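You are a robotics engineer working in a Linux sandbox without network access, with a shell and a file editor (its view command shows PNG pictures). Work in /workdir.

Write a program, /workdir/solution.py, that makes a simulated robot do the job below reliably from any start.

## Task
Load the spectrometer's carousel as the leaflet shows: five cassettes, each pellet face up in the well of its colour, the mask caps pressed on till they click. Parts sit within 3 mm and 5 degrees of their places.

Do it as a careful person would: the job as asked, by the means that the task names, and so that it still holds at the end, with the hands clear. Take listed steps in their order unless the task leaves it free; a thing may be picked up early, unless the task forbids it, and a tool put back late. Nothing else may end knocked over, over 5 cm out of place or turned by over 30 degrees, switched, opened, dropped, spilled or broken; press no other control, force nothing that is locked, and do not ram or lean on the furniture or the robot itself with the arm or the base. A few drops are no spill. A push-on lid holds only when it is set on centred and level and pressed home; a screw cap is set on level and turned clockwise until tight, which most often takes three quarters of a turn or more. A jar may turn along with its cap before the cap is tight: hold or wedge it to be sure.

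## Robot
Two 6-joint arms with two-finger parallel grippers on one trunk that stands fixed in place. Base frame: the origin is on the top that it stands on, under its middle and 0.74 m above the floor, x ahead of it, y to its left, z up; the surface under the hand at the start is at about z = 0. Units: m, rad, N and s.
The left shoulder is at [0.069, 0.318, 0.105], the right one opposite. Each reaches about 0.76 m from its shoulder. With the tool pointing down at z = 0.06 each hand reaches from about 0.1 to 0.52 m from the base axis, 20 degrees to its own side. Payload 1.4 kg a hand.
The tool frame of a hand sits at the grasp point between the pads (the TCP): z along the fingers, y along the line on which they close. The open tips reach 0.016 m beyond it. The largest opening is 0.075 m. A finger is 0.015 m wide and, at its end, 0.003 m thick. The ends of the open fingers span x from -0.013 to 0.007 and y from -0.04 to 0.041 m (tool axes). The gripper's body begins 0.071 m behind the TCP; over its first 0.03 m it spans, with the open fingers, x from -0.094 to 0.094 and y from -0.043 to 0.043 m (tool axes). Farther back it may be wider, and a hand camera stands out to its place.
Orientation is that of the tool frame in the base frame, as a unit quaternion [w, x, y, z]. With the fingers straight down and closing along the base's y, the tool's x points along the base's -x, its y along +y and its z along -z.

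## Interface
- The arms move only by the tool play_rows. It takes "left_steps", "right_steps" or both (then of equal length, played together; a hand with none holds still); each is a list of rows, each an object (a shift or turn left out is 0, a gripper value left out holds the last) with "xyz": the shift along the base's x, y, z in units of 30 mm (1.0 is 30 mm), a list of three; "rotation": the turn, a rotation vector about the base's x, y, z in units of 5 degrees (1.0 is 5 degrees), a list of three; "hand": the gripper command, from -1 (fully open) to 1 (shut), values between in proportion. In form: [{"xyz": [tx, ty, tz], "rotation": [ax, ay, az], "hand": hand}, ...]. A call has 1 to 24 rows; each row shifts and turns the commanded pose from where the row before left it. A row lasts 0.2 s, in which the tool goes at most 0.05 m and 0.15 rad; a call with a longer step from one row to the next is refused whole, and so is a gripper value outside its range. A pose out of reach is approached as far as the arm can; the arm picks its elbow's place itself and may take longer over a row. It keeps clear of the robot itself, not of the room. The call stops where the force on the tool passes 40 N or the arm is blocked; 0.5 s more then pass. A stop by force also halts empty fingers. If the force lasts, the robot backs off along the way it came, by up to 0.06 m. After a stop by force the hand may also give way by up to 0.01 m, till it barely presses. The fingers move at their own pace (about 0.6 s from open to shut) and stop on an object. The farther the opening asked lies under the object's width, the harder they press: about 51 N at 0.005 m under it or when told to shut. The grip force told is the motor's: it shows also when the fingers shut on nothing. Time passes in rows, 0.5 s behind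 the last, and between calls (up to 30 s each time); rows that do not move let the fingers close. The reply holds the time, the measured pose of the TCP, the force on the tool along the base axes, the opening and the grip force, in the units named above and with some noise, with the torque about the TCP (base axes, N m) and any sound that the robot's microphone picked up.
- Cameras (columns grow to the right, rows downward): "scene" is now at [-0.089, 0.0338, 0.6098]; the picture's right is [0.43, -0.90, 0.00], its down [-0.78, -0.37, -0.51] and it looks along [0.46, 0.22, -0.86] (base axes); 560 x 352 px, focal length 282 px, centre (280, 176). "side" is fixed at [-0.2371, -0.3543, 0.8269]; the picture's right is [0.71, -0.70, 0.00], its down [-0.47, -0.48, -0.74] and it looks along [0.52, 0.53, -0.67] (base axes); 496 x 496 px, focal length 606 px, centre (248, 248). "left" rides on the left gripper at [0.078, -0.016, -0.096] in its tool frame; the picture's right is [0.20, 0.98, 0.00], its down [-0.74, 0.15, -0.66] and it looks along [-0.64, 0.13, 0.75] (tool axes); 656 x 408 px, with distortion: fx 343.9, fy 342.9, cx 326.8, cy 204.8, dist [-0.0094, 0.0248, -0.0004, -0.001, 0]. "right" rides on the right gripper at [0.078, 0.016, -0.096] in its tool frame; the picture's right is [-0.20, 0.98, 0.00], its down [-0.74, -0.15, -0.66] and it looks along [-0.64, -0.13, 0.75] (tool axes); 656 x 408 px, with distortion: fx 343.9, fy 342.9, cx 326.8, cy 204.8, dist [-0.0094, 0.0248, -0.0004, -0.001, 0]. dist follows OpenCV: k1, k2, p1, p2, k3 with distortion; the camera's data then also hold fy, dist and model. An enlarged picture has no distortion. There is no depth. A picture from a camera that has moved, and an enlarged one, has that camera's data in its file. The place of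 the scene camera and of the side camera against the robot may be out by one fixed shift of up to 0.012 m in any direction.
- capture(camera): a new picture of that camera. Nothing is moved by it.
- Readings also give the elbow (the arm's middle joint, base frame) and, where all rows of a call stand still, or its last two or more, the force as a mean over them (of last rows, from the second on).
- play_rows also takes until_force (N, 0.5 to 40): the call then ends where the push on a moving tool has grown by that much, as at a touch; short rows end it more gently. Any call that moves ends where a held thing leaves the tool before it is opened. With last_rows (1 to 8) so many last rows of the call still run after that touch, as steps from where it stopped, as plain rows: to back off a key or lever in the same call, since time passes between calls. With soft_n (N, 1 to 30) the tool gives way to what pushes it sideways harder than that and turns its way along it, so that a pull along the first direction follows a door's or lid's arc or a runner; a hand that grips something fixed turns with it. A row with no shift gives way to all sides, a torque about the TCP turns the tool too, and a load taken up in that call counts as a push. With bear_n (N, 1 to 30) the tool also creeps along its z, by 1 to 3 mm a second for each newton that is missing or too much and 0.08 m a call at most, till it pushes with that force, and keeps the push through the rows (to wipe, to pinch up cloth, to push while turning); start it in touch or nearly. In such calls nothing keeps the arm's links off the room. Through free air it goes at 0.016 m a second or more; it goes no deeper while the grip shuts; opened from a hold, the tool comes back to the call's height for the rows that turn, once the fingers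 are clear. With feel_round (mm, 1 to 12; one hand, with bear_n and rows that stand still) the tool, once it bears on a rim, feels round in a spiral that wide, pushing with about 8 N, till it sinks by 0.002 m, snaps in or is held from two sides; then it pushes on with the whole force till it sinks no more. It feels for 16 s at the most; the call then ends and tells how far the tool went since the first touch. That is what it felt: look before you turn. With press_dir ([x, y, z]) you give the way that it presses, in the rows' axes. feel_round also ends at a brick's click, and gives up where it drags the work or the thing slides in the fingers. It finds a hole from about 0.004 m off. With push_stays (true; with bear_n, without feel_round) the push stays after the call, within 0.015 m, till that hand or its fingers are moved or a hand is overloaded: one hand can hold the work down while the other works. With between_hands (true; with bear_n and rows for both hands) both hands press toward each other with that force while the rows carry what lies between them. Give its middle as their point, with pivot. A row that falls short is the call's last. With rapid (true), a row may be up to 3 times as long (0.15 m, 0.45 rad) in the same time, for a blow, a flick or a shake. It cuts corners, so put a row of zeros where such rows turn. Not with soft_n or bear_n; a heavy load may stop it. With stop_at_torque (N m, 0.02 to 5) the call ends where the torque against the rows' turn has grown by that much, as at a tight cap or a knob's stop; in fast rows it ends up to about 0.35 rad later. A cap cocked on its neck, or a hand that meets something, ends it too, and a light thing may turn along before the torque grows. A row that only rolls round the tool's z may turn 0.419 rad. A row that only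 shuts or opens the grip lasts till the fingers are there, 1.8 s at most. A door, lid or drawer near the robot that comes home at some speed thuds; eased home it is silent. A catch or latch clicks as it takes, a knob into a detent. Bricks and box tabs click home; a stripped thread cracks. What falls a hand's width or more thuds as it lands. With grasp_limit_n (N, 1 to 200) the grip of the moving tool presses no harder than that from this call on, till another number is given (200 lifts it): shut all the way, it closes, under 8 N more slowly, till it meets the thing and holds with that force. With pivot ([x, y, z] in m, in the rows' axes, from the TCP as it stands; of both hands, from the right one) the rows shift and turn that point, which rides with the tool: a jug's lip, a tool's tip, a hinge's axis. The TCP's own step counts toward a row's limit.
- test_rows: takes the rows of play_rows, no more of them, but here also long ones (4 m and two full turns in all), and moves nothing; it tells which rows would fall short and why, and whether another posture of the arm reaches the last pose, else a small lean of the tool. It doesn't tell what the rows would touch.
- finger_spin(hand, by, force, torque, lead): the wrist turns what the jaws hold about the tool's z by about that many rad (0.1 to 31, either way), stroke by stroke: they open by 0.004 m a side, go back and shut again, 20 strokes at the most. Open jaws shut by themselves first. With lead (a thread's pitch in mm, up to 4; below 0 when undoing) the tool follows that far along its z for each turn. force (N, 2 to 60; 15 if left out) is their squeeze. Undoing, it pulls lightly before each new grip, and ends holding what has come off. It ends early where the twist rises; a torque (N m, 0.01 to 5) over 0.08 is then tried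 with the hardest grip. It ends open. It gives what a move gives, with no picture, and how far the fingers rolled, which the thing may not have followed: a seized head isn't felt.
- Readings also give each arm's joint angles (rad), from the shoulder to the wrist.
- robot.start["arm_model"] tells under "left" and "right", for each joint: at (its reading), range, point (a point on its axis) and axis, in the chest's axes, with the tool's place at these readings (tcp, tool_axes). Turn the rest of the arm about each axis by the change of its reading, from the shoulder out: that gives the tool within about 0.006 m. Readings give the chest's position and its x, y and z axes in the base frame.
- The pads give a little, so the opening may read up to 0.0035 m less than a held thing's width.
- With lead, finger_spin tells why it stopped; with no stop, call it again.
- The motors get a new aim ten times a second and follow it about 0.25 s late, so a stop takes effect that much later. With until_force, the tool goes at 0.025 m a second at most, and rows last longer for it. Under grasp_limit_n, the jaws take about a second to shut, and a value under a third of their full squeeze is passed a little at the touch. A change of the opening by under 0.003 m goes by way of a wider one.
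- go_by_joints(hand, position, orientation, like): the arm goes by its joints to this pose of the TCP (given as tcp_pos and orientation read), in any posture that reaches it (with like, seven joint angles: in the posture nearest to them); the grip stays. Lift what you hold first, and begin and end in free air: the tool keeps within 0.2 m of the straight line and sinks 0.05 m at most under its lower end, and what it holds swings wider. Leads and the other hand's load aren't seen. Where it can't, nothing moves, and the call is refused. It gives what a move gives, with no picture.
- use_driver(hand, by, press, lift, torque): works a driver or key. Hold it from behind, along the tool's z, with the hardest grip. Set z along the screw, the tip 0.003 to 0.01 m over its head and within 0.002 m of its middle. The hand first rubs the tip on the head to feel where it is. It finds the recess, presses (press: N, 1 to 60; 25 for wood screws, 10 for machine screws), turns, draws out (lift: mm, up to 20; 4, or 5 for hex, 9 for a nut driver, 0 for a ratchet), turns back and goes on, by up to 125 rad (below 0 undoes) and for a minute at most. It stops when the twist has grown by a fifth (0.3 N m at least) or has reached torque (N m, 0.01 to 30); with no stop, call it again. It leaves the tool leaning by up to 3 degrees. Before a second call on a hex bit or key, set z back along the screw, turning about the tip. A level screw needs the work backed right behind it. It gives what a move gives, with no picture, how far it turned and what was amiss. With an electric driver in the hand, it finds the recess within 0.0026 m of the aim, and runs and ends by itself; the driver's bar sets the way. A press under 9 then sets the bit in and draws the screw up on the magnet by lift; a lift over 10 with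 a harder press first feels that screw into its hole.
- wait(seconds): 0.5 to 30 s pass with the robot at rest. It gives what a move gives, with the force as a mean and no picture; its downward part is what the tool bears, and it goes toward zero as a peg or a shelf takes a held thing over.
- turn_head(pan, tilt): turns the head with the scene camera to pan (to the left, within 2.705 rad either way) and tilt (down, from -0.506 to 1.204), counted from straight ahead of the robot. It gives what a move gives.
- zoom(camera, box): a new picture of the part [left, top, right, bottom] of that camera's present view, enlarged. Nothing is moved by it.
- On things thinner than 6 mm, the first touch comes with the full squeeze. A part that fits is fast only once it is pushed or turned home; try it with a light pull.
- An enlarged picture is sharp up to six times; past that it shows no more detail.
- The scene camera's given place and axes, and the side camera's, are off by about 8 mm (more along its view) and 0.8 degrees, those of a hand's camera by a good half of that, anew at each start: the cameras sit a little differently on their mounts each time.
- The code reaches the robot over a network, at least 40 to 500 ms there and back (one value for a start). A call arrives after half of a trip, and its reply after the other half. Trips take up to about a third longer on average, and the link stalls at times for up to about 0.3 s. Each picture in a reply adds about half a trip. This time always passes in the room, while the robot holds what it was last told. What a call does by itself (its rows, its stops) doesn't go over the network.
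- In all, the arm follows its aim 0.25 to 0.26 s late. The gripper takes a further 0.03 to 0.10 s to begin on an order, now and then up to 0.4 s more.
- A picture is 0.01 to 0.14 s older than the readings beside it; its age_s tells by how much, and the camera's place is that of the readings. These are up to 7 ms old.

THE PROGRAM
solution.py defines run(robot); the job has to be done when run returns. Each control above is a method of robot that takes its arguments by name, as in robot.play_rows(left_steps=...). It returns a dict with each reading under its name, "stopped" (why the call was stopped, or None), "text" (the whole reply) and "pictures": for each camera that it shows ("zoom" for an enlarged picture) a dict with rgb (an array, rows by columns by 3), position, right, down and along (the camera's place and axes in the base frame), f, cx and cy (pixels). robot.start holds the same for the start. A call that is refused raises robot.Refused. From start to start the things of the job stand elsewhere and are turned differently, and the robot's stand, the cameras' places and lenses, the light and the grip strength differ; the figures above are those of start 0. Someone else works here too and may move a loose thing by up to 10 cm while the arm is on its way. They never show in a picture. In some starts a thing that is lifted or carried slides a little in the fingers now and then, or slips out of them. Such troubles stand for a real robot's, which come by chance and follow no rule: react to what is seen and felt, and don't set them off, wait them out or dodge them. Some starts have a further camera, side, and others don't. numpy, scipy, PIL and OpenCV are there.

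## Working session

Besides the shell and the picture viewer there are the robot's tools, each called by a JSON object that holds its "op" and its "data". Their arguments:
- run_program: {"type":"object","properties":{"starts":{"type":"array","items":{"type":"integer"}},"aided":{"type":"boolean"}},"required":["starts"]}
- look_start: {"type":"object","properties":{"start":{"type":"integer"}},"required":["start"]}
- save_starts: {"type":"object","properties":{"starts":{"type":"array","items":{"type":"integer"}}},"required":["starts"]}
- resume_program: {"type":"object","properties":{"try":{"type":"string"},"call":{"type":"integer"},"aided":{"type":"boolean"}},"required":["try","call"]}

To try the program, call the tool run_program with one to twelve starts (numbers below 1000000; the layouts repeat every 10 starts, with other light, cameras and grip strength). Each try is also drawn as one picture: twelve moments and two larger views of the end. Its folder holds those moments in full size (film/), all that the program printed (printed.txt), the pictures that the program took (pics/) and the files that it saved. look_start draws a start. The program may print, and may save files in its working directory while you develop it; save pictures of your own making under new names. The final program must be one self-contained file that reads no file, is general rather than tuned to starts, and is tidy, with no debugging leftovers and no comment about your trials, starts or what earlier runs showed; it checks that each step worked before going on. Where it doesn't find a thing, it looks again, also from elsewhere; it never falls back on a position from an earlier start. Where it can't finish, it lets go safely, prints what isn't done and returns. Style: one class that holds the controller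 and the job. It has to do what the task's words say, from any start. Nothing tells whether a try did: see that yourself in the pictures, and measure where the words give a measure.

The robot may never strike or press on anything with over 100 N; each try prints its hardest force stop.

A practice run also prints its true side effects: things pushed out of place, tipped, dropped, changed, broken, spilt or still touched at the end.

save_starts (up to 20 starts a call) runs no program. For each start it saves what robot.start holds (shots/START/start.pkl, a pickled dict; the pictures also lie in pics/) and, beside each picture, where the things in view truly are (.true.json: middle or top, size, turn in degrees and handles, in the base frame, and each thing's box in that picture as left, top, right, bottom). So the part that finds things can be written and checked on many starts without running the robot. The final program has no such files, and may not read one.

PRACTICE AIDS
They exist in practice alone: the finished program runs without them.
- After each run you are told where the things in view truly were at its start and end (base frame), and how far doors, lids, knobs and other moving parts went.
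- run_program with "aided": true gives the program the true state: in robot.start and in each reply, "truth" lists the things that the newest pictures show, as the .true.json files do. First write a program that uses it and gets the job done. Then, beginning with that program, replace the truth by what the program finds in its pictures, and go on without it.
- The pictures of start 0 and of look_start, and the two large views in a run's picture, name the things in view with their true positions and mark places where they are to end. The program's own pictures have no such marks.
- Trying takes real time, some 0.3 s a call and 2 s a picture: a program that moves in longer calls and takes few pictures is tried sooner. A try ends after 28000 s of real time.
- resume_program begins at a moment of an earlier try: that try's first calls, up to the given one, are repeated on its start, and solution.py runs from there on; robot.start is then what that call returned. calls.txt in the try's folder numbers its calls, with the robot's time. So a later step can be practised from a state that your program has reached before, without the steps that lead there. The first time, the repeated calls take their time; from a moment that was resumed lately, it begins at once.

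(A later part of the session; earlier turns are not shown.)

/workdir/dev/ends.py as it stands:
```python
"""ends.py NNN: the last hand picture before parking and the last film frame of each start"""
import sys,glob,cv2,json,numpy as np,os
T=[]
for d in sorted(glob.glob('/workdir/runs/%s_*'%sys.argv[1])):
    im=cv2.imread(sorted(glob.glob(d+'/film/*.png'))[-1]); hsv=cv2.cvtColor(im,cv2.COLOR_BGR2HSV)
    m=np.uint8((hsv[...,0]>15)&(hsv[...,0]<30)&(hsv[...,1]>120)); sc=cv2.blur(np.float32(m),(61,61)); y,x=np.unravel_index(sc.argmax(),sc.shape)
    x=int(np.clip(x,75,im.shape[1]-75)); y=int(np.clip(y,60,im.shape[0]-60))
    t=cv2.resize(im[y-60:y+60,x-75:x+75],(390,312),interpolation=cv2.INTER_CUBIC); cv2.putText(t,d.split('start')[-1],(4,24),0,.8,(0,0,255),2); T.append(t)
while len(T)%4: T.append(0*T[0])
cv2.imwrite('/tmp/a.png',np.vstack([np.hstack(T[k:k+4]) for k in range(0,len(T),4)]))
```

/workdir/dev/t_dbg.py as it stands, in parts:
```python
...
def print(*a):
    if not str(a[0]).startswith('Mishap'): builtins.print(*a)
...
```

View /tmp/a.png

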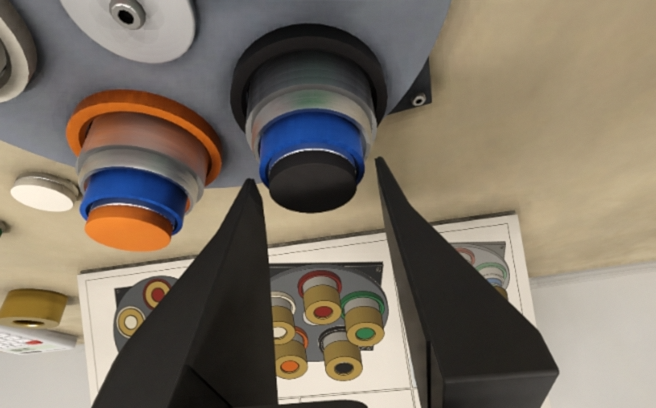

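{"op": "run_program", "data": {"starts": [120,121,122,123,124,125,126,127,128,129,130,131]}}

```text
start 120: the program ran to its end; ended at 1207 s after 666 calls; force stops 0; side effects: none; picture: runs/050_start120/film.png
truly, at the start (base frame, m): cassette body middle [0.195, 0.449, 0.016], turned 84.0 degrees; pellet support middle [0.309, 0.548, 0.02], turned -110.0 degrees; red ore pellet middle [0.114, 0.092, 0.006], turned -127.0 degrees; cassette body middle [0.311, 0.653, 0.016], turned -99.0 degrees; pellet support middle [0.454, 0.652, 0.02], turned -24.0 degrees; white ore pellet middle [0.342, -0.016, 0.006], turned -166.0 degrees; cassette body middle [0.219, 0.687, 0.016], turned -163.0 degrees; pellet support middle [0.114, 0.51, 0.02], turned 167.0 degrees; orange ore pellet middle [0.449, 0.301, 0.006], turned -168.0 degrees; cassette body middle [0.304, 0.471, 0.016], turned -119.0 degrees; pellet support middle [0.433, 0.72, 0.02], turned 152.0 degrees; black ore pellet middle [0.242, 0.046, 0.006], turned 112.0 degrees; cassette body middle [0.399, 0.473, 0.016], turned 77.0 degrees; pellet support middle [0.281, 0.769, 0.02], turned 156.0 degrees; green ore pellet middle [0.314, 0.178, 0.006], turned 65.0 degrees; mask cap middle [0.145, 0.175, 0.015], turned 150.0 degrees
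truly, at the end (base frame, m): cassette body middle [0.371, 0.259, 0.038], turned 5.0 degrees; pellet support middle [0.372, 0.341, 0.046], turned -150.0 degrees; red ore pellet middle [0.244, 0.3, 0.068], turned -41.0 degrees; cassette body middle [0.244, 0.3, 0.038], turned -138.0 degrees; pellet support middle [0.293, 0.366, 0.046], turned -20.0 degrees; white ore pellet middle [0.294, 0.234, 0.068], turned -135.0 degrees; cassette body middle [0.293, 0.367, 0.038], turned 143.0 degrees; pellet support middle [0.372, 0.26, 0.046], turned 68.0 degrees; orange ore pellet middle [0.372, 0.26, 0.068], turned -175.0 degrees; cassette body middle [0.372, 0.341, 0.038], turned -168.0 degrees; pellet support middle [0.244, 0.3, 0.046], turned 130.0 degrees; black ore pellet middle [0.371, 0.341, 0.068], turned 177.0 degrees; cassette body middle [0.293, 0.234, 0.038], turned 31.0 degrees; pellet support middle [0.294, 0.234, 0.046], turned 71.0 degrees; green ore pellet middle [0.292, 0.366, 0.068], turned 169.0 degrees; mask cap middle [0.371, 0.259, 0.062], turned 163.0 degrees
Mishap: the pellet didn't go home
Mishap: the fingers missed a cap
Mishap: a cap isn't where it was

start 121: the program ran to its end; ended at 1811 s after 996 calls; force stops 0; side effects: none; picture: runs/050_start121/film.png
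truly, at the start (base frame, m): cassette body middle [0.451, 0.387, 0.016], turned -122.0 degrees; pellet support middle [0.513, 0.569, 0.02], turned 114.0 degrees; red ore pellet middle [0.134, -0.252, 0.006], turned -136.0 degrees; cassette body middle [0.82, 0.413, 0.016], turned 171.0 degrees; pellet support middle [0.612, 0.2, 0.02], turned 144.0 degrees; white ore pellet middle [0.106, -0.053, 0.006], turned 104.0 degrees; cassette body middle [0.652, 0.47, 0.016], turned -3.0 degrees; pellet support middle [0.788, 0.568, 0.02], turned -37.0 degrees; orange ore pellet middle [0.237, 0.076, 0.006], turned 21.0 degrees; cassette body middle [0.608, 0.398, 0.016], turned 137.0 degrees; pellet support middle [0.591, 0.275, 0.02], turned -29.0 degrees; black ore pellet middle [0.318, 0.093, 0.006], turned 32.0 degrees; cassette body middle [0.504, 0.316, 0.016], turned 171.0 degrees; pellet support middle [0.709, 0.351, 0.02], turned 109.0 degrees; green ore pellet middle [0.337, -0.19, 0.006], turned 119.0 degrees; mask cap middle [0.301, 0.243, 0.015], turned -34.0 degrees
truly, at the end (base frame, m): cassette body middle [0.504, 0.191, 0.038], turned -149.0 degrees; pellet support middle [0.504, 0.191, 0.046], turned 69.0 degrees; red ore pellet middle [0.387, 0.251, 0.068], turned 0.0 degrees; cassette body middle [0.386, 0.251, 0.038], turned 157.0 degrees; pellet support middle [0.467, 0.264, 0.046], turned 149.0 degrees; white ore pellet middle [0.372, 0.17, 0.068], turned 164.0 degrees; cassette body middle [0.372, 0.17, 0.038], turned -50.0 degrees; pellet support middle [0.386, 0.251, 0.046], turned -68.0 degrees; orange ore pellet middle [0.446, 0.133, 0.068], turned 50.0 degrees; cassette body middle [0.467, 0.264, 0.038], turned 121.0 degrees; pellet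 support middle [0.447, 0.133, 0.046], turned -50.0 degrees; black ore pellet middle [0.504, 0.192, 0.068], turned 56.0 degrees; cassette body middle [0.446, 0.133, 0.038], turned 86.0 degrees; pellet support middle [0.372, 0.17, 0.046], turned 71.0 degrees; green ore pellet middle [0.467, 0.264, 0.068], turned 174.0 degrees; mask cap middle [0.446, 0.133, 0.062], turned -4.0 degrees
Mishap: a support needs another stroke
Mishap: a support isn't where it was
Mishap: a support needs another grasp
Mishap: the left arm stopped: it fell short
Mishap: the left arm stopped: it fell short

start 122: the program ran to its end; ended at 1655 s after 868 calls; force stops 0; side effects: none; picture: runs/050_start122/film.png
truly, at the start (base frame, m): cassette body middle [0.491, 0.39, 0.016], turned 141.0 degrees; pellet support middle [0.673, 0.416, 0.02], turned -112.0 degrees; red ore pellet middle [0.04, 0.082, 0.006], turned -123.0 degrees; cassette body middle [0.586, 0.338, 0.016], turned 1.0 degrees; pellet support middle [0.822, 0.387, 0.02], turned -79.0 degrees; white ore pellet middle [0.206, 0.106, 0.006], turned 102.0 degrees; cassette body middle [0.629, 0.494, 0.016], turned -2.0 degrees; pellet support middle [0.733, 0.472, 0.02], turned -177.0 degrees; orange ore pellet middle [0.316, -0.218, 0.006], turned 108.0 degrees; cassette body middle [0.691, 0.564, 0.016], turned -112.0 degrees; pellet support middle [0.713, 0.303, 0.02], turned -52.0 degrees; black ore pellet middle [0.298, -0.096, 0.006], turned 139.0 degrees; cassette body middle [0.327, 0.395, 0.016], turned -43.0 degrees; pellet support middle [0.58, 0.156, 0.02], turned -56.0 degrees; green ore pellet middle [0.347, 0.118, 0.006], turned -7.0 degrees; mask cap middle [0.29, 0.261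, 0.015], turned 153.0 degrees
truly, at the end (base frame, m): cassette body middle [0.445, 0.132, 0.038], turned 106.0 degrees; pellet support middle [0.445, 0.133, 0.046], turned -148.0 degrees; red ore pellet middle [0.386, 0.251, 0.068], turned 2.0 degrees; cassette body middle [0.466, 0.264, 0.038], turned 15.0 degrees; pellet support middle [0.386, 0.251, 0.046], turned -83.0 degrees; white ore pellet middle [0.372, 0.17, 0.068], turned 132.0 degrees; cassette body middle [0.373, 0.17, 0.038], turned -42.0 degrees; pellet support middle [0.373, 0.17, 0.046], turned 156.0 degrees; orange ore pellet middle [0.444, 0.133, 0.068], turned 148.0 degrees; cassette body middle [0.385, 0.251, 0.038], turned -142.0 degrees; pellet support middle [0.466, 0.264, 0.046], turned -56.0 degrees; black ore pellet middle [0.505, 0.19, 0.068], turned -166.0 degrees; cassette body middle [0.504, 0.19, 0.038], turned -75.0 degrees; pellet support middle [0.505, 0.19, 0.046], turned -74.0 degrees; green ore pellet middle [0.466, 0.264, 0.068], turned -50.0 degrees; mask cap middle [0.445, 0.132, 0.062], turned 149.0 degrees
Mishap: a body isn't where it was
Mishap: the left arm stopped: stopped in row 9 (left hand): the held thing left the tool; the commanded pose is now the measured one

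start 123: the program ran to its end; ended at 1017 s after 634 calls; force stops 0; side effects: none; picture: runs/050_start123/film.png
truly, at the start (base frame, m): cassette body middle [0.194, 0.365, 0.016], turned -26.0 degrees; pellet support middle [0.441, 0.525, 0.02], turned -146.0 degrees; red ore pellet middle [0.422, -0.185, 0.006], turned 162.0 degrees; cassette body middle [0.448, 0.783, 0.016], turned -156.0 degrees; pellet support middle [0.161, 0.725, 0.02], turned 68.0 degrees; white ore pellet middle [0.218, -0.112, 0.006], turned 110.0 degrees; cassette body middle [0.135, 0.606, 0.016], turned 175.0 degrees; pellet support middle [0.223, 0.591, 0.02], turned 104.0 degrees; orange ore pellet middle [0.259, 0.141, 0.006], turned 3.0 degrees; cassette body middle [0.417, 0.676, 0.016], turned -33.0 degrees; pellet support middle [0.455, 0.345, 0.02], turned -125.0 degrees; black ore pellet middle [0.282, 0.038, 0.006], turned 122.0 degrees; cassette body middle [0.304, 0.731, 0.016], turned 36.0 degrees; pellet support middle [0.265, 0.518, 0.02], turned 138.0 degrees; green ore pellet middle [0.416, -0.116, 0.006], turned -11.0 degrees; mask cap middle [0.133, -0.086, 0.015], turned -51.0 degrees
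truly, at the end (base frame, m): cassette body middle [0.371, 0.341, 0.038], turned 5.0 degrees; pellet support middle [0.245, 0.3, 0.046], turned -174.0 degrees; red ore pellet middle [0.245, 0.301, 0.068], turned -96.0 degrees; cassette body middle [0.245, 0.3, 0.038], turned -168.0 degrees; pellet support middle [0.293, 0.233, 0.046], turned -30.0 degrees; white ore pellet middle [0.293, 0.233, 0.068], turned 151.0 degrees; cassette body middle [0.371, 0.259, 0.038], turned 101.0 degrees; pellet support middle [0.371, 0.259, 0.046], turned 33.0 degrees; orange ore pellet middle [0.371, 0.259, 0.068], turned 24.0 degrees; cassette body middle [0.293, 0.234, 0.038], turned -97.0 degrees; pellet support middle [0.293, 0.367, 0.046], turned -114.0 degrees; black ore pellet middle [0.371, 0.34, 0.068], turned 180.0 degrees; cassette body middle [0.293, 0.367, 0.038], turned -8.0 degrees; pellet support middle [0.372, 0.341, 0.046], turned 98.0 degrees; green ore pellet middle [0.293, 0.368, 0.068], turned 56.0 degrees; mask cap middle [0.371, 0.341, 0.062], turned 30.0 degrees

start 124: the program ran to its end; ended at 1298 s after 798 calls; force stops 0; side effects: none; picture: runs/050_start124/film.png
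truly, at the start (base frame, m): cassette body middle [0.487, 0.138, 0.016], turned 78.0 degrees; pellet support middle [0.51, 0.416, 0.02], turned 150.0 degrees; red ore pellet middle [0.069, -0.05, 0.006], turned 84.0 degrees; cassette body middle [0.41, 0.365, 0.016], turned -16.0 degrees; pellet support middle [0.673, 0.582, 0.02], turned 164.0 degrees; white ore pellet middle [0.199, 0.202, 0.006], turned -130.0 degrees; cassette body middle [0.212, 0.292, 0.016], turned 48.0 degrees; pellet support middle [0.674, 0.412, 0.02], turned -19.0 degrees; orange ore pellet middle [0.369, -0.151, 0.006], turned -176.0 degrees; cassette body middle [0.743, 0.47, 0.016], turned 125.0 degrees; pellet support middle [0.424, 0.515, 0.02], turned 150.0 degrees; black ore pellet middle [-0.117, -0.034, 0.006], turned 142.0 degrees; cassette body middle [0.406, 0.008, 0.016], turned 118.0 degrees; pellet support middle [0.515, 0.247, 0.02], turned -28.0 degrees; green ore pellet middle [0.065, 0.113, 0.006], turned 155.0 degrees; mask cap middle [0.179, -0.216, 0.015], turned -4.0 degrees
truly, at the end (base frame, m): cassette body middle [0.301, 0.17, 0.038], turned 81.0 degrees; pellet support middle [0.396, 0.263, 0.046], turned 159.0 degrees; red ore pellet middle [0.314, 0.251, 0.068], turned -99.0 degrees; cassette body middle [0.375, 0.133, 0.038], turned -77.0 degrees; pellet support middle [0.314, 0.251, 0.046], turned 91.0 degrees; white ore pellet middle [0.301, 0.171, 0.068], turned -152.0 degrees; cassette body middle [0.434, 0.191, 0.038], turned 4.0 degrees; pellet support middle [0.301, 0.17, 0.046], turned -79.0 degrees; orange ore pellet middle [0.375, 0.133, 0.068], turned -149.0 degrees; cassette body middle [0.314, 0.251, 0.038], turned 117.0 degrees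; pellet support middle [0.434, 0.191, 0.046], turned 143.0 degrees; black ore pellet middle [0.434, 0.192, 0.068], turned -144.0 degrees; cassette body middle [0.396, 0.264, 0.038], turned 172.0 degrees; pellet support middle [0.375, 0.133, 0.046], turned -50.0 degrees; green ore pellet middle [0.396, 0.263, 0.068], turned -119.0 degrees; mask cap middle [0.314, 0.251, 0.062], turned 73.0 degrees
Mishap: the left arm stopped: stopped in row 9 (left hand): the held thing left the tool; the commanded pose is now the measured one

start 125: the program ran to its end; ended at 1336 s after 820 calls; force stops 0; side effects: none; picture: runs/050_start125/film.png
truly, at the start (base frame, m): cassette body middle [0.28, -0.021, 0.016], turned -41.0 degrees; pellet support middle [0.261, 0.077, 0.02], turned -42.0 degrees; red ore pellet middle [0.503, -0.113, 0.006], turned -25.0 degrees; cassette body middle [0.04, -0.109, 0.016], turned 48.0 degrees; pellet support middle [0.156, 0.025, 0.02], turned -171.0 degrees; white ore pellet middle [0.53, -0.179, 0.006], turned 70.0 degrees; cassette body middle [0.182, -0.217, 0.016], turned -176.0 degrees; pellet support middle [0.101, -0.068, 0.02], turned -6.0 degrees; orange ore pellet middle [0.754, -0.403, 0.006], turned 28.0 degrees; cassette body middle [-0.042, 0.202, 0.016], turned -137.0 degrees; pellet support middle [0.19, 0.096, 0.02], turned -86.0 degrees; black ore pellet middle [0.566, -0.515, 0.006], turned 117.0 degrees; cassette body middle [0.401, 0.018, 0.016], turned -13.0 degrees; pellet support middle [0.277, 0.194, 0.02], turned -131.0 degrees; green ore pellet middle [0.602, -0.23, 0.006], turned 12.0 degrees; mask cap middle [0.634, -0.311, 0.015], turned 24.0 degrees
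truly, at the end (base frame, m): cassette body middle [0.396, -0.193, 0.038], turned -126.0 degrees; pellet support middle [0.301, -0.099, 0.046], turned -63.0 degrees; red ore pellet middle [0.314, -0.179, 0.068], turned -25.0 degrees; cassette body middle [0.375, -0.062, 0.038], turned 20.0 degrees; pellet support middle [0.374, -0.062, 0.046], turned 154.0 degrees; white ore pellet middle [0.397, -0.194, 0.068], turned 76.0 degrees; cassette body middle [0.433, -0.12, 0.038], turned -144.0 degrees; pellet support middle [0.433, -0.12, 0.046], turned -58.0 degrees; orange ore pellet middle [0.433, -0.12, 0.068], turned 53.0 degrees; cassette body middle [0.315, -0.18, 0.038], turned 157.0 degrees; pellet support middle [0.397, -0.193, 0.046], turned -142.0 degrees; black ore pellet middle [0.374, -0.062, 0.068], turned 178.0 degrees; cassette body middle [0.301, -0.099, 0.038], turned -27.0 degrees; pellet support middle [0.314, -0.179, 0.046], turned -173.0 degrees; green ore pellet middle [0.301, -0.099, 0.068], turned 49.0 degrees; mask cap middle [0.301, -0.099, 0.062], turned 64.0 degrees
Mishap: the right arm stopped: it fell short
Mishap: the left arm stopped: stopped in row 13 (left hand): the held thing left the tool; the commanded pose is now the measured one

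start 126: the program ran to its end; ended at 1436 s after 954 calls; force stops 0; side effects: none; picture: runs/050_start126/film.png
truly, at the start (base frame, m): cassette body middle [0.273, 0.176, 0.016], turned -175.0 degrees; pellet support middle [0.442, 0.566, 0.02], turned -66.0 degrees; red ore pellet middle [0.074, 0.163, 0.006], turned 74.0 degrees; cassette body middle [0.28, 0.402, 0.016], turned 62.0 degrees; pellet support middle [0.575, 0.374, 0.02], turned 90.0 degrees; white ore pellet middle [0.242, -0.14, 0.006], turned -152.0 degrees; cassette body middle [0.442, 0.401, 0.016], turned -156.0 degrees; pellet support middle [0.674, 0.576, 0.02], turned 82.0 degrees; orange ore pellet middle [0.434, 0.145, 0.006], turned -119.0 degrees; cassette body middle [0.634, 0.678, 0.016], turned -78.0 degrees; pellet support middle [0.675, 0.379, 0.02], turned -158.0 degrees; cassette body middle [0.499, 0.228, 0.016], turned -15.0 degrees; pellet support middle [0.629, 0.491, 0.02], turned 38.0 degrees; green ore pellet middle [0.166, 0.136, 0.006], turned -70.0 degrees; mask cap middle [-0.035, -0.105, 0.015], turned 86.0 degrees; mask cap middle [0.283, -0.002, 0.015], turned -79.0 degrees
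truly, at the end (base frame, m): cassette body middle [0.396, 0.335, 0.038], turned 147.0 degrees; pellet support middle [0.433, 0.262, 0.046], turned -107.0 degrees; red ore pellet middle [0.314, 0.323, 0.068], turned 149.0 degrees; cassette body middle [0.434, 0.262, 0.038], turned 72.0 degrees; pellet support middle [0.396, 0.334, 0.046], turned 89.0 degrees; white ore pellet middle [0.302, 0.241, 0.068], turned -99.0 degrees; cassette body middle [0.374, 0.203, 0.038], turned 153.0 degrees; pellet support middle [0.302, 0.241, 0.046], turned 35.0 degrees; orange ore pellet middle [0.374, 0.204, 0.068], turned -94.0 degrees; cassette body middle [0.302, 0.241, 0.038], turned -153.0 degrees; pellet support middle [0.314, 0.322, 0.046], turned -171.0 degrees; black ore pellet middle [0.434, 0.262, 0.068], turned 156.0 degrees; cassette body middle [0.314, 0.322, 0.038], turned 19.0 degrees; pellet support middle [0.375, 0.204, 0.046], turned -6.0 degrees; green ore pellet middle [0.396, 0.334, 0.068], turned -37.0 degrees; mask cap middle [0.302, 0.241, 0.062], turned 136.0 degrees
Mishap: the left arm stopped: it fell short
Mishap: left hand would fall short: row 8 (row 8: the arm would meet the robot's body; short by 0.008 m and 0.0 rad; no clear posture reaches the last pose from here; it does with the tool turned by [-0.157, 0.209, 0.017] rad about the base axes)
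Mishap: left hand would fall short: row 12 (row 12: the arm would meet the robot's body; short by 0.005 m and 0.0 rad; no clear posture reaches the last pose from here; it does with the tool turned by [0.017, 0.262, 0.0] rad about the base axes)

start 127: the program ran to its end; ended at 1192 s after 724 calls; force stops 0; side effects: none; picture: runs/050_start127/film.png
truly, at the start (base frame, m): cassette body middle [0.606, 0.481, 0.016], turned 118.0 degrees; pellet support middle [0.448, 0.366, 0.02], turned -158.0 degrees; red ore pellet middle [0.132, -0.046, 0.006], turned -164.0 degrees; cassette body middle [0.231, 0.319, 0.016], turned -90.0 degrees; pellet support middle [0.561, 0.395, 0.02], turned 1.0 degrees; white ore pellet middle [0.328, 0.016, 0.006], turned -135.0 degrees; cassette body middle [0.77, 0.451, 0.016], turned 2.0 degrees; pellet support middle [0.719, 0.526, 0.02], turned -74.0 degrees; orange ore pellet middle [0.016, 0.149, 0.006], turned 92.0 degrees; cassette body middle [0.343, 0.43, 0.016], turned 108.0 degrees; pellet support middle [0.572, 0.297, 0.02], turned -118.0 degrees; black ore pellet middle [0.222, -0.153, 0.006], turned -81.0 degrees; cassette body middle [0.662, 0.31, 0.016], turned -43.0 degrees; pellet support middle [0.513, 0.445, 0.02], turned 57.0 degrees; green ore pellet middle [-0.121, 0.007, 0.006], turned -11.0 degrees; mask cap middle [0.226, 0.115, 0.015], turned 123.0 degrees
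truly, at the end (base frame, m): cassette body middle [0.395, 0.264, 0.038], turned 96.0 degrees; pellet support middle [0.433, 0.191, 0.046], turned -174.0 degrees; red ore pellet middle [0.315, 0.252, 0.068], turned -96.0 degrees; cassette body middle [0.433, 0.191, 0.038], turned -144.0 degrees; pellet support middle [0.396, 0.264, 0.046], turned -14.0 degrees; white ore pellet middle [0.302, 0.171, 0.068], turned -107.0 degrees; cassette body middle [0.314, 0.251, 0.038], turned -30.0 degrees; pellet support middle [0.315, 0.252, 0.046], turned -103.0 degrees; orange ore pellet middle [0.375, 0.134, 0.068], turned 141.0 degrees; cassette body middle [0.375, 0.133, 0.038], turned 56.0 degrees; pellet support middle [0.302, 0.171, 0.046], turned -146.0 degrees; black ore pellet middle [0.434, 0.191, 0.068], turned -27.0 degrees; cassette body middle [0.301, 0.17, 0.038], turned -82.0 degrees; pellet support middle [0.375, 0.134, 0.046], turned 21.0 degrees; green ore pellet middle [0.396, 0.264, 0.068], turned 95.0 degrees; mask cap middle [0.395, 0.264, 0.062], turned 145.0 degrees
Mishap: the hand doesn't come to rest at a support

start 128: the program ran to its end; ended at 1343 s after 790 calls; force stops 0; side effects: none; picture: runs/050_start128/film.png
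truly, at the start (base frame, m): cassette body middle [0.641, 0.25, 0.016], turned -101.0 degrees; pellet support middle [0.63, 0.521, 0.02], turned -52.0 degrees; red ore pellet middle [0.309, -0.166, 0.006], turned 40.0 degrees; cassette body middle [0.316, 0.47, 0.016], turned 99.0 degrees; pellet support middle [0.414, 0.33, 0.02], turned -101.0 degrees; white ore pellet middle [0.554, 0.163, 0.006], turned 5.0 degrees; cassette body middle [0.44, 0.466, 0.016], turned -106.0 degrees; pellet support middle [0.631, 0.419, 0.02], turned 160.0 degrees; orange ore pellet middle [0.157, 0.138, 0.006], turned -121.0 degrees; cassette body middle [0.499, 0.392, 0.016], turned -58.0 degrees; pellet support middle [0.517, 0.226, 0.02], turned 103.0 degrees; black ore pellet middle [0.262, -0.22, 0.006], turned -10.0 degrees; cassette body middle [0.758, 0.478, 0.016], turned 167.0 degrees; pellet support middle [0.234, 0.33, 0.02], turned -135.0 degrees; green ore pellet middle [0.089, -0.054, 0.006], turned -47.0 degrees; mask cap middle [0.242, 0.085, 0.015], turned 85.0 degrees
truly, at the end (base frame, m): cassette body middle [0.302, 0.169, 0.038], turned -127.0 degrees; pellet support middle [0.314, 0.251, 0.046], turned -89.0 degrees; red ore pellet middle [0.314, 0.251, 0.068], turned 104.0 degrees; cassette body middle [0.433, 0.19, 0.038], turned 45.0 degrees; pellet support middle [0.375, 0.133, 0.046], turned -176.0 degrees; white ore pellet middle [0.302, 0.169, 0.068], turned 30.0 degrees; cassette body middle [0.375, 0.133, 0.038], turned -161.0 degrees; pellet support middle [0.302, 0.169, 0.046], turned 110.0 degrees; orange ore pellet middle [0.375, 0.133, 0.068], turned -107.0 degrees; cassette body middle [0.396, 0.264, 0.038], turned -89.0 degrees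; pellet support middle [0.396, 0.263, 0.046], turned 102.0 degrees; black ore pellet middle [0.433, 0.191, 0.068], turned 43.0 degrees; cassette body middle [0.314, 0.251, 0.038], turned 131.0 degrees; pellet support middle [0.433, 0.191, 0.046], turned 166.0 degrees; green ore pellet middle [0.397, 0.263, 0.068], turned 42.0 degrees; mask cap middle [0.375, 0.133, 0.062], turned 128.0 degrees
Mishap: left hand would fall short: row 15 (row 15: the arm would meet the other arm; short by 0.004 m and 0.0 rad; another posture of the arm reaches the last pose)
Mishap: the left arm stopped: stopped in row 9 (left hand): the held thing left the tool; the commanded pose is now the measured one
Mishap: a cap lies otherwise than it seemed

start 129: the program ran to its end; ended at 1279 s after 769 calls; force stops 0; side effects: none; picture: runs/050_start129/film.png
truly, at the start (base frame, m): cassette body middle [0.239, -0.263, 0.016], turned 149.0 degrees; pellet support middle [0.219, 0.138, 0.02], turned 23.0 degrees; red ore pellet middle [0.678, -0.571, 0.006], turned -56.0 degrees; cassette body middle [0.207, -0.1, 0.016], turned -57.0 degrees; pellet support middle [0.37, -0.086, 0.02], turned -95.0 degrees; white ore pellet middle [0.401, -0.348, 0.006], turned -28.0 degrees; cassette body middle [0.416, 0.006, 0.016], turned -19.0 degrees; pellet support middle [0.297, -0.154, 0.02], turned 31.0 degrees; orange ore pellet middle [0.529, -0.29, 0.006], turned -101.0 degrees; cassette body middle [0.114, 0.115, 0.016], turned -51.0 degrees; pellet support middle [0.541, -0.131, 0.02], turned 22.0 degrees; black ore pellet middle [0.434, -0.505, 0.006], turned 132.0 degrees; cassette body middle [0.283, 0.084, 0.016], turned -135.0 degrees; pellet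 support middle [0.139, 0.023, 0.02], turned -152.0 degrees; green ore pellet middle [0.614, -0.217, 0.006], turned 161.0 degrees; mask cap middle [0.536, -0.552, 0.015], turned 150.0 degrees
truly, at the end (base frame, m): cassette body middle [0.504, -0.19, 0.038], turned 180.0 degrees; pellet support middle [0.372, -0.17, 0.046], turned -36.0 degrees; red ore pellet middle [0.385, -0.25, 0.068], turned -12.0 degrees; cassette body middle [0.445, -0.132, 0.038], turned -96.0 degrees; pellet support middle [0.466, -0.264, 0.046], turned -126.0 degrees; white ore pellet middle [0.466, -0.264, 0.068], turned -45.0 degrees; cassette body middle [0.385, -0.251, 0.038], turned -51.0 degrees; pellet support middle [0.504, -0.19, 0.046], turned 23.0 degrees; orange ore pellet middle [0.503, -0.19, 0.068], turned -49.0 degrees; cassette body middle [0.466, -0.263, 0.038], turned -141.0 degrees; pellet support middle [0.385, -0.251, 0.046], turned 1.0 degrees; black ore pellet middle [0.445, -0.132, 0.068], turned -175.0 degrees; cassette body middle [0.372, -0.17, 0.038], turned 176.0 degrees; pellet support middle [0.445, -0.132, 0.046], turned 155.0 degrees; green ore pellet middle [0.371, -0.171, 0.068], turned 134.0 degrees; mask cap middle [0.504, -0.19, 0.062], turned -168.0 degrees

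start 130: the program ran to its end; ended at 909 s after 602 calls; force stops 0; side effects: none; picture: runs/050_start130/film.png
truly, at the start (base frame, m): cassette body middle [0.195, 0.449, 0.016], turned 84.0 degrees; pellet support middle [0.309, 0.548, 0.02], turned -110.0 degrees; red ore pellet middle [0.114, 0.092, 0.006], turned -127.0 degrees; cassette body middle [0.311, 0.653, 0.016], turned -99.0 degrees; pellet support middle [0.454, 0.652, 0.02], turned -24.0 degrees; white ore pellet middle [0.342, -0.016, 0.006], turned -166.0 degrees; cassette body middle [0.219, 0.687, 0.016], turned -163.0 degrees; pellet support middle [0.114, 0.51, 0.02], turned 167.0 degrees; orange ore pellet middle [0.449, 0.301, 0.006], turned -168.0 degrees; cassette body middle [0.304, 0.471, 0.016], turned -119.0 degrees; pellet support middle [0.433, 0.72, 0.02], turned 152.0 degrees; black ore pellet middle [0.242, 0.046, 0.006], turned 112.0 degrees; cassette body middle [0.399, 0.473, 0.016], turned 77.0 degrees; pellet support middle [0.281, 0.769, 0.02], turned 156.0 degrees; green ore pellet middle [0.314, 0.178, 0.006], turned 65.0 degrees; mask cap middle [0.145, 0.175, 0.015], turned 150.0 degrees
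truly, at the end (base frame, m): cassette body middle [0.372, 0.259, 0.038], turned 5.0 degrees; pellet support middle [0.371, 0.341, 0.046], turned -150.0 degrees; red ore pellet middle [0.244, 0.301, 0.068], turned -36.0 degrees; cassette body middle [0.245, 0.301, 0.038], turned -136.0 degrees; pellet support middle [0.293, 0.366, 0.046], turned -30.0 degrees; white ore pellet middle [0.293, 0.234, 0.068], turned -134.0 degrees; cassette body middle [0.293, 0.366, 0.038], turned 144.0 degrees; orange ore pellet middle [0.371, 0.26, 0.068], turned -177.0 degrees; cassette body middle [0.371, 0.341, 0.038], turned -168.0 degrees; pellet support middle [0.245, 0.301, 0.046], turned 151.0 degrees; black ore pellet middle [0.371, 0.342, 0.068], turned 176.0 degrees; cassette body middle [0.293, 0.234, 0.038], turned 32.0 degrees; pellet support middle [0.293, 0.234, 0.046], turned 71.0 degrees; green ore pellet middle [0.292, 0.366, 0.068], turned 169.0 degrees; mask cap middle [0.372, 0.259, 0.062], turned 164.0 degrees; mask cap middle [0.245, 0.301, 0.062], turned -38.0 degrees

start 131: the program ran to its end; ended at 1406 s after 836 calls; force stops 0; side effects: none; picture: runs/050_start131/film.png
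truly, at the start (base frame, m): cassette body middle [0.451, 0.387, 0.016], turned -122.0 degrees; pellet support middle [0.513, 0.569, 0.02], turned 114.0 degrees; red ore pellet middle [0.134, -0.252, 0.006], turned -136.0 degrees; cassette body middle [0.82, 0.413, 0.016], turned 171.0 degrees; pellet support middle [0.612, 0.2, 0.02], turned 144.0 degrees; white ore pellet middle [0.106, -0.053, 0.006], turned 104.0 degrees; cassette body middle [0.652, 0.47, 0.016], turned -3.0 degrees; pellet support middle [0.788, 0.568, 0.02], turned -37.0 degrees; orange ore pellet middle [0.237, 0.076, 0.006], turned 21.0 degrees; cassette body middle [0.608, 0.398, 0.016], turned 137.0 degrees; pellet support middle [0.591, 0.275, 0.02], turned -29.0 degrees; black ore pellet middle [0.318, 0.093, 0.006], turned 32.0 degrees; cassette body middle [0.504, 0.316, 0.016], turned 171.0 degrees; pellet support middle [0.709, 0.351, 0.02], turned 109.0 degrees; green ore pellet middle [0.337, -0.19, 0.006], turned 119.0 degrees; mask cap middle [0.301, 0.243, 0.015], turned -34.0 degrees
truly, at the end (base frame, m): cassette body middle [0.504, 0.191, 0.038], turned -147.0 degrees; pellet support middle [0.504, 0.19, 0.046], turned 69.0 degrees; red ore pellet middle [0.386, 0.252, 0.068], turned -11.0 degrees; cassette body middle [0.386, 0.251, 0.038], turned 174.0 degrees; pellet support middle [0.466, 0.264, 0.046], turned 149.0 degrees; white ore pellet middle [0.373, 0.17, 0.068], turned 165.0 degrees; cassette body middle [0.373, 0.17, 0.038], turned -42.0 degrees; pellet support middle [0.386, 0.251, 0.046], turned -67.0 degrees; orange ore pellet middle [0.445, 0.133, 0.068], turned 49.0 degrees; cassette body middle [0.466, 0.264, 0.038], turned 123.0 degrees; pellet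 support middle [0.445, 0.133, 0.046], turned -51.0 degrees; black ore pellet middle [0.504, 0.19, 0.068], turned 55.0 degrees; cassette body middle [0.445, 0.132, 0.038], turned 96.0 degrees; pellet support middle [0.373, 0.17, 0.046], turned 81.0 degrees; green ore pellet middle [0.467, 0.264, 0.068], turned 176.0 degrees; mask cap middle [0.445, 0.132, 0.062], turned -4.0 degrees
Mishap: the left arm stopped: it fell short
```

```bash
cd /workdir/dev; python3 ends.py 050; python3 - <<'EOF'
import glob,cv2,numpy as np
T=[]
for d in sorted(glob.glob('/workdir/runs/050_*')):
    fs=[f for f in sorted(glob.glob(d+'/pics/*.png'),key=lambda f:int(f.split('/')[-1].split('_')[0])) if f.endswith(('left.png','right.png'))]
    im=cv2.resize(cv2.imread(fs[-1]),(525,326),interpolation=cv2.INTER_AREA)[::-1,::-1].copy(); cv2.putText(im,d.split('start')[-1],(4,316),0,.8,(0,0,255),2); T.append(im); print(fs[-1],len(fs))
cv2.imwrite('/tmp/b.png',np.vstack([np.hstack(T[k:k+3]) for k in range(0,12,3)]))
EOF
grep -c "^Not" ../runs/050_*/printed.txt; cmp ../solution.py clean_v12.py && cmp ../solution.py ../runs/050_start120/solution.py && echo same
```

```text
/workdir/runs/050_start120/pics/716_left.png 76
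/workdir/runs/050_start121/pics/1053_left.png 102
/workdir/runs/050_start122/pics/929_left.png 100
/workdir/runs/050_start123/pics/682_left.png 73
/workdir/runs/050_start124/pics/851_left.png 86
/workdir/runs/050_start125/pics/873_right.png 90
/workdir/runs/050_start126/pics/1008_left.png 101
/workdir/runs/050_start127/pics/776_left.png 76
/workdir/runs/050_start128/pics/843_left.png 86
/workdir/runs/050_start129/pics/822_right.png 82
/workdir/runs/050_start130/pics/649_left.png 66
/workdir/runs/050_start131/pics/890_left.png 92
../runs/050_start120/printed.txt:0
../runs/050_start121/printed.txt:0
../runs/050_start122/printed.txt:0
../runs/050_start123/printed.txt:0
../runs/050_start124/printed.txt:0
../runs/050_start125/printed.txt:0
../runs/050_start126/printed.txt:0
../runs/050_start127/printed.txt:0
../runs/050_start128/printed.txt:0
../runs/050_start129/printed.txt:0
../runs/050_start130/printed.txt:0
../runs/050_start131/printed.txt:0
same
```

View /tmp/a.png

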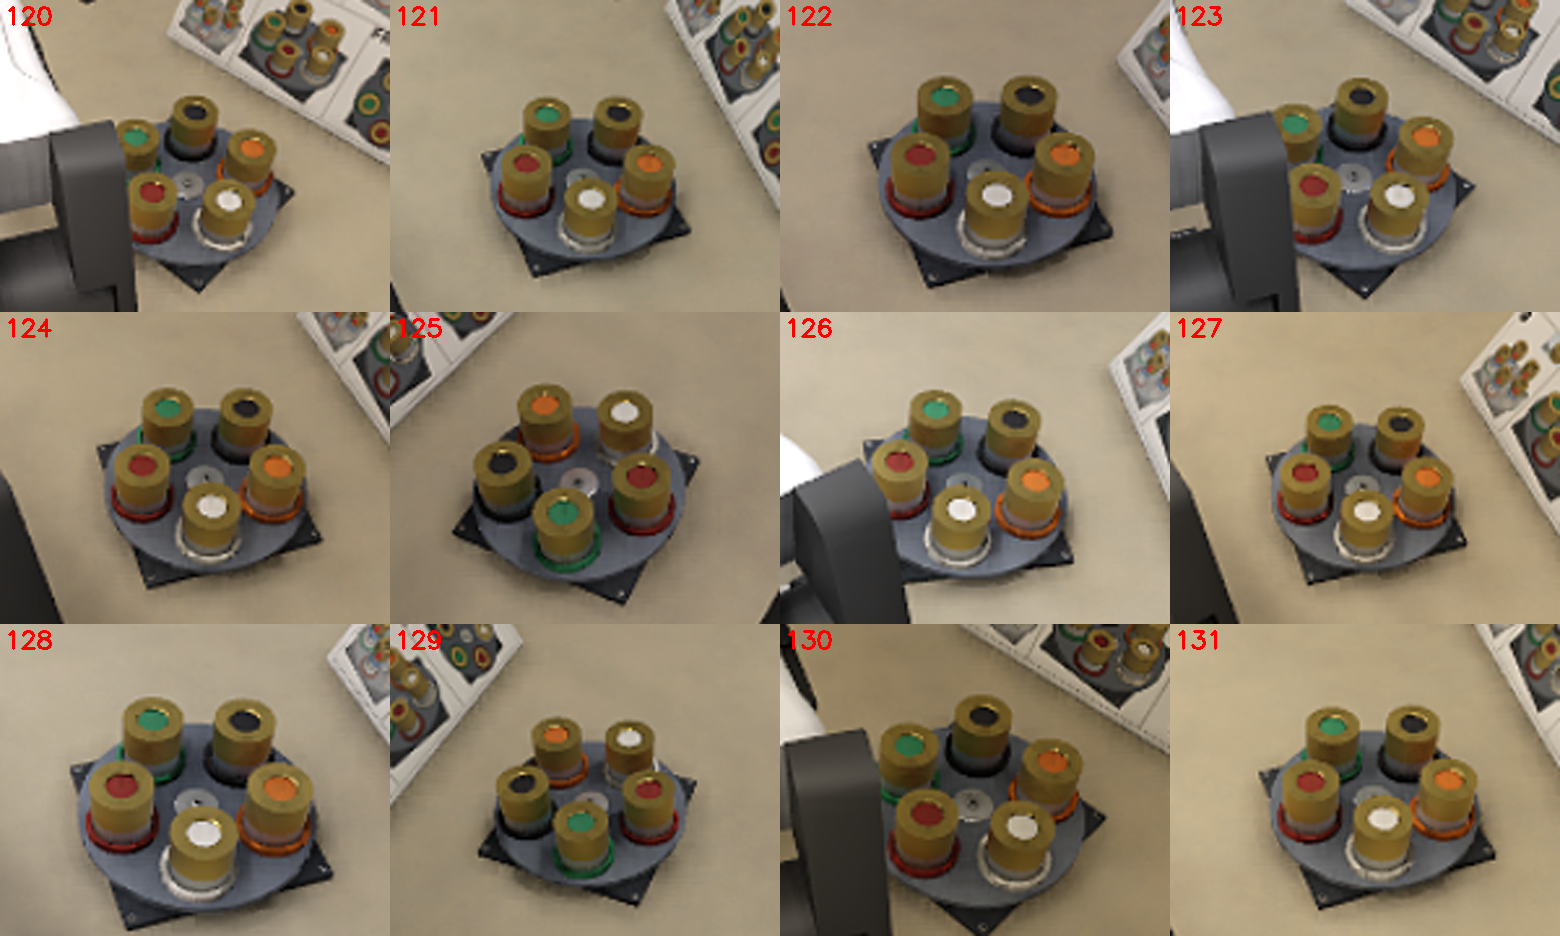

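View /tmp/b.png

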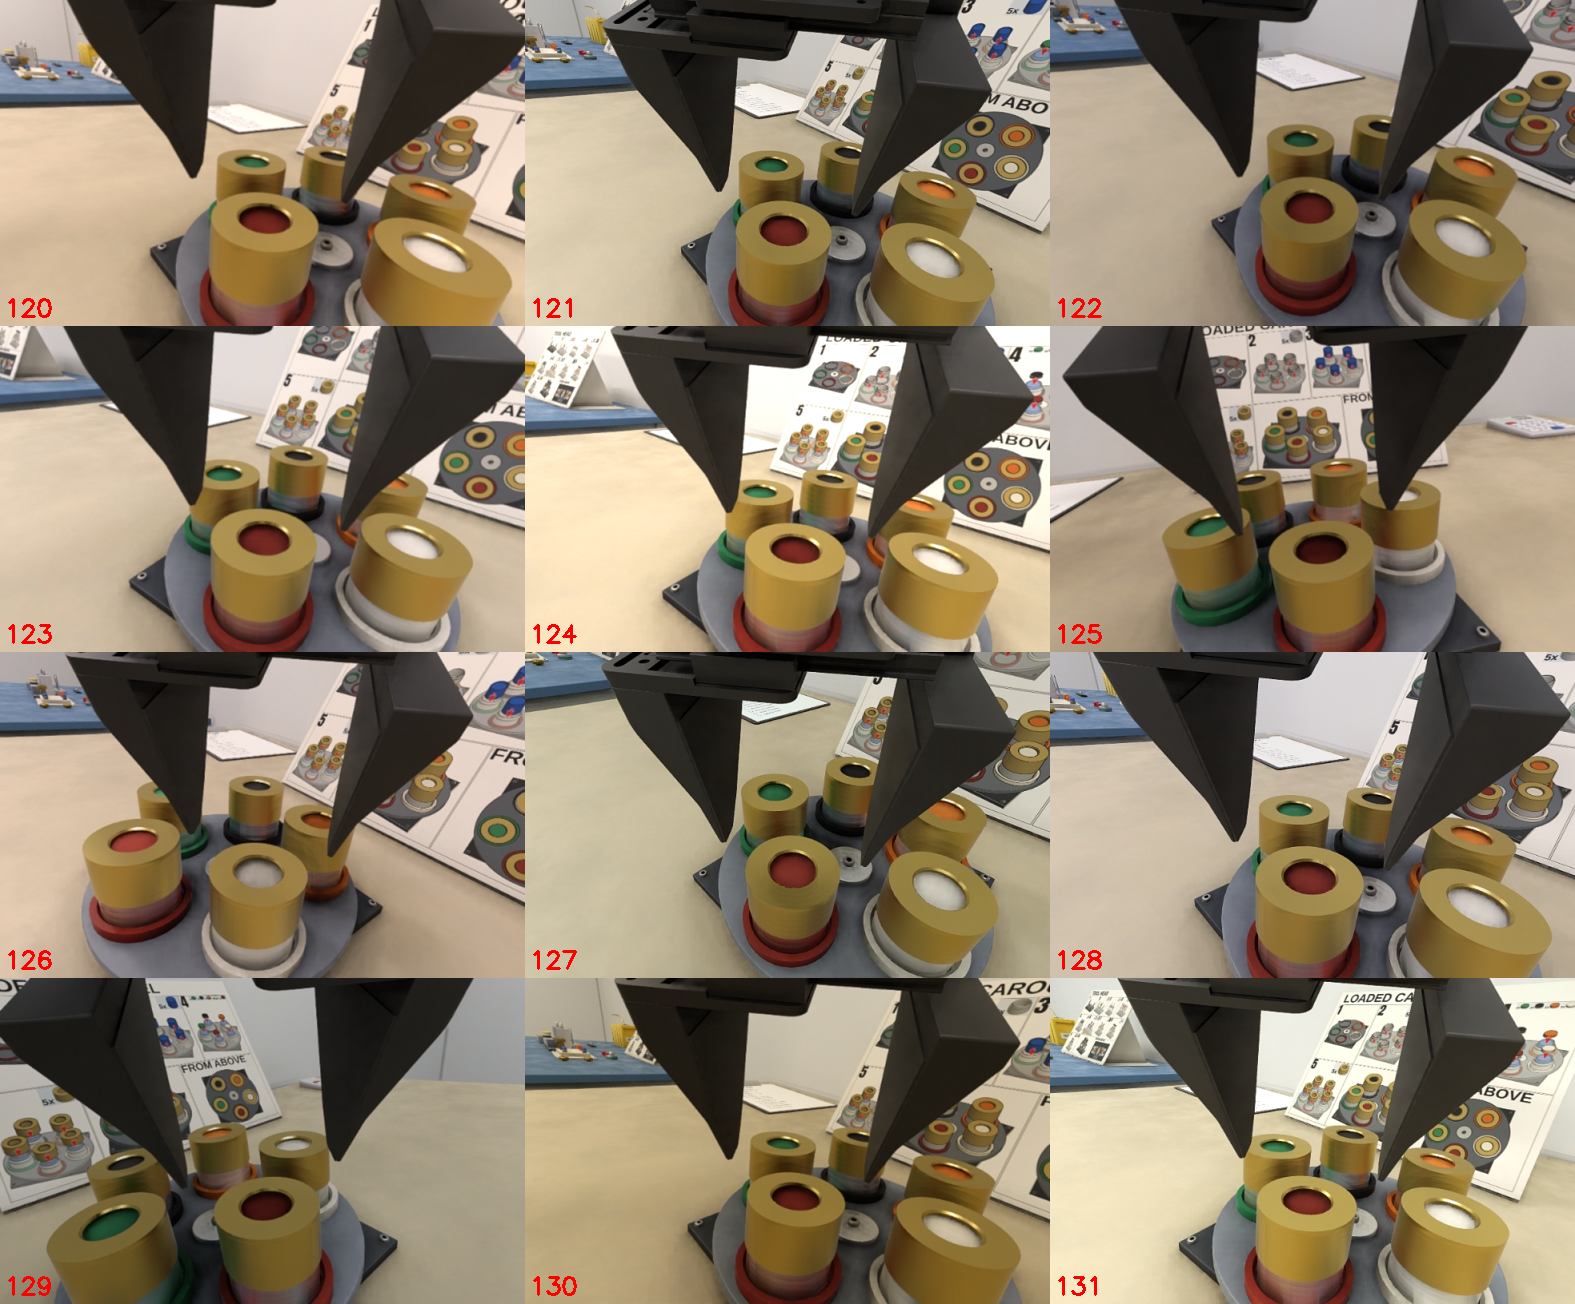

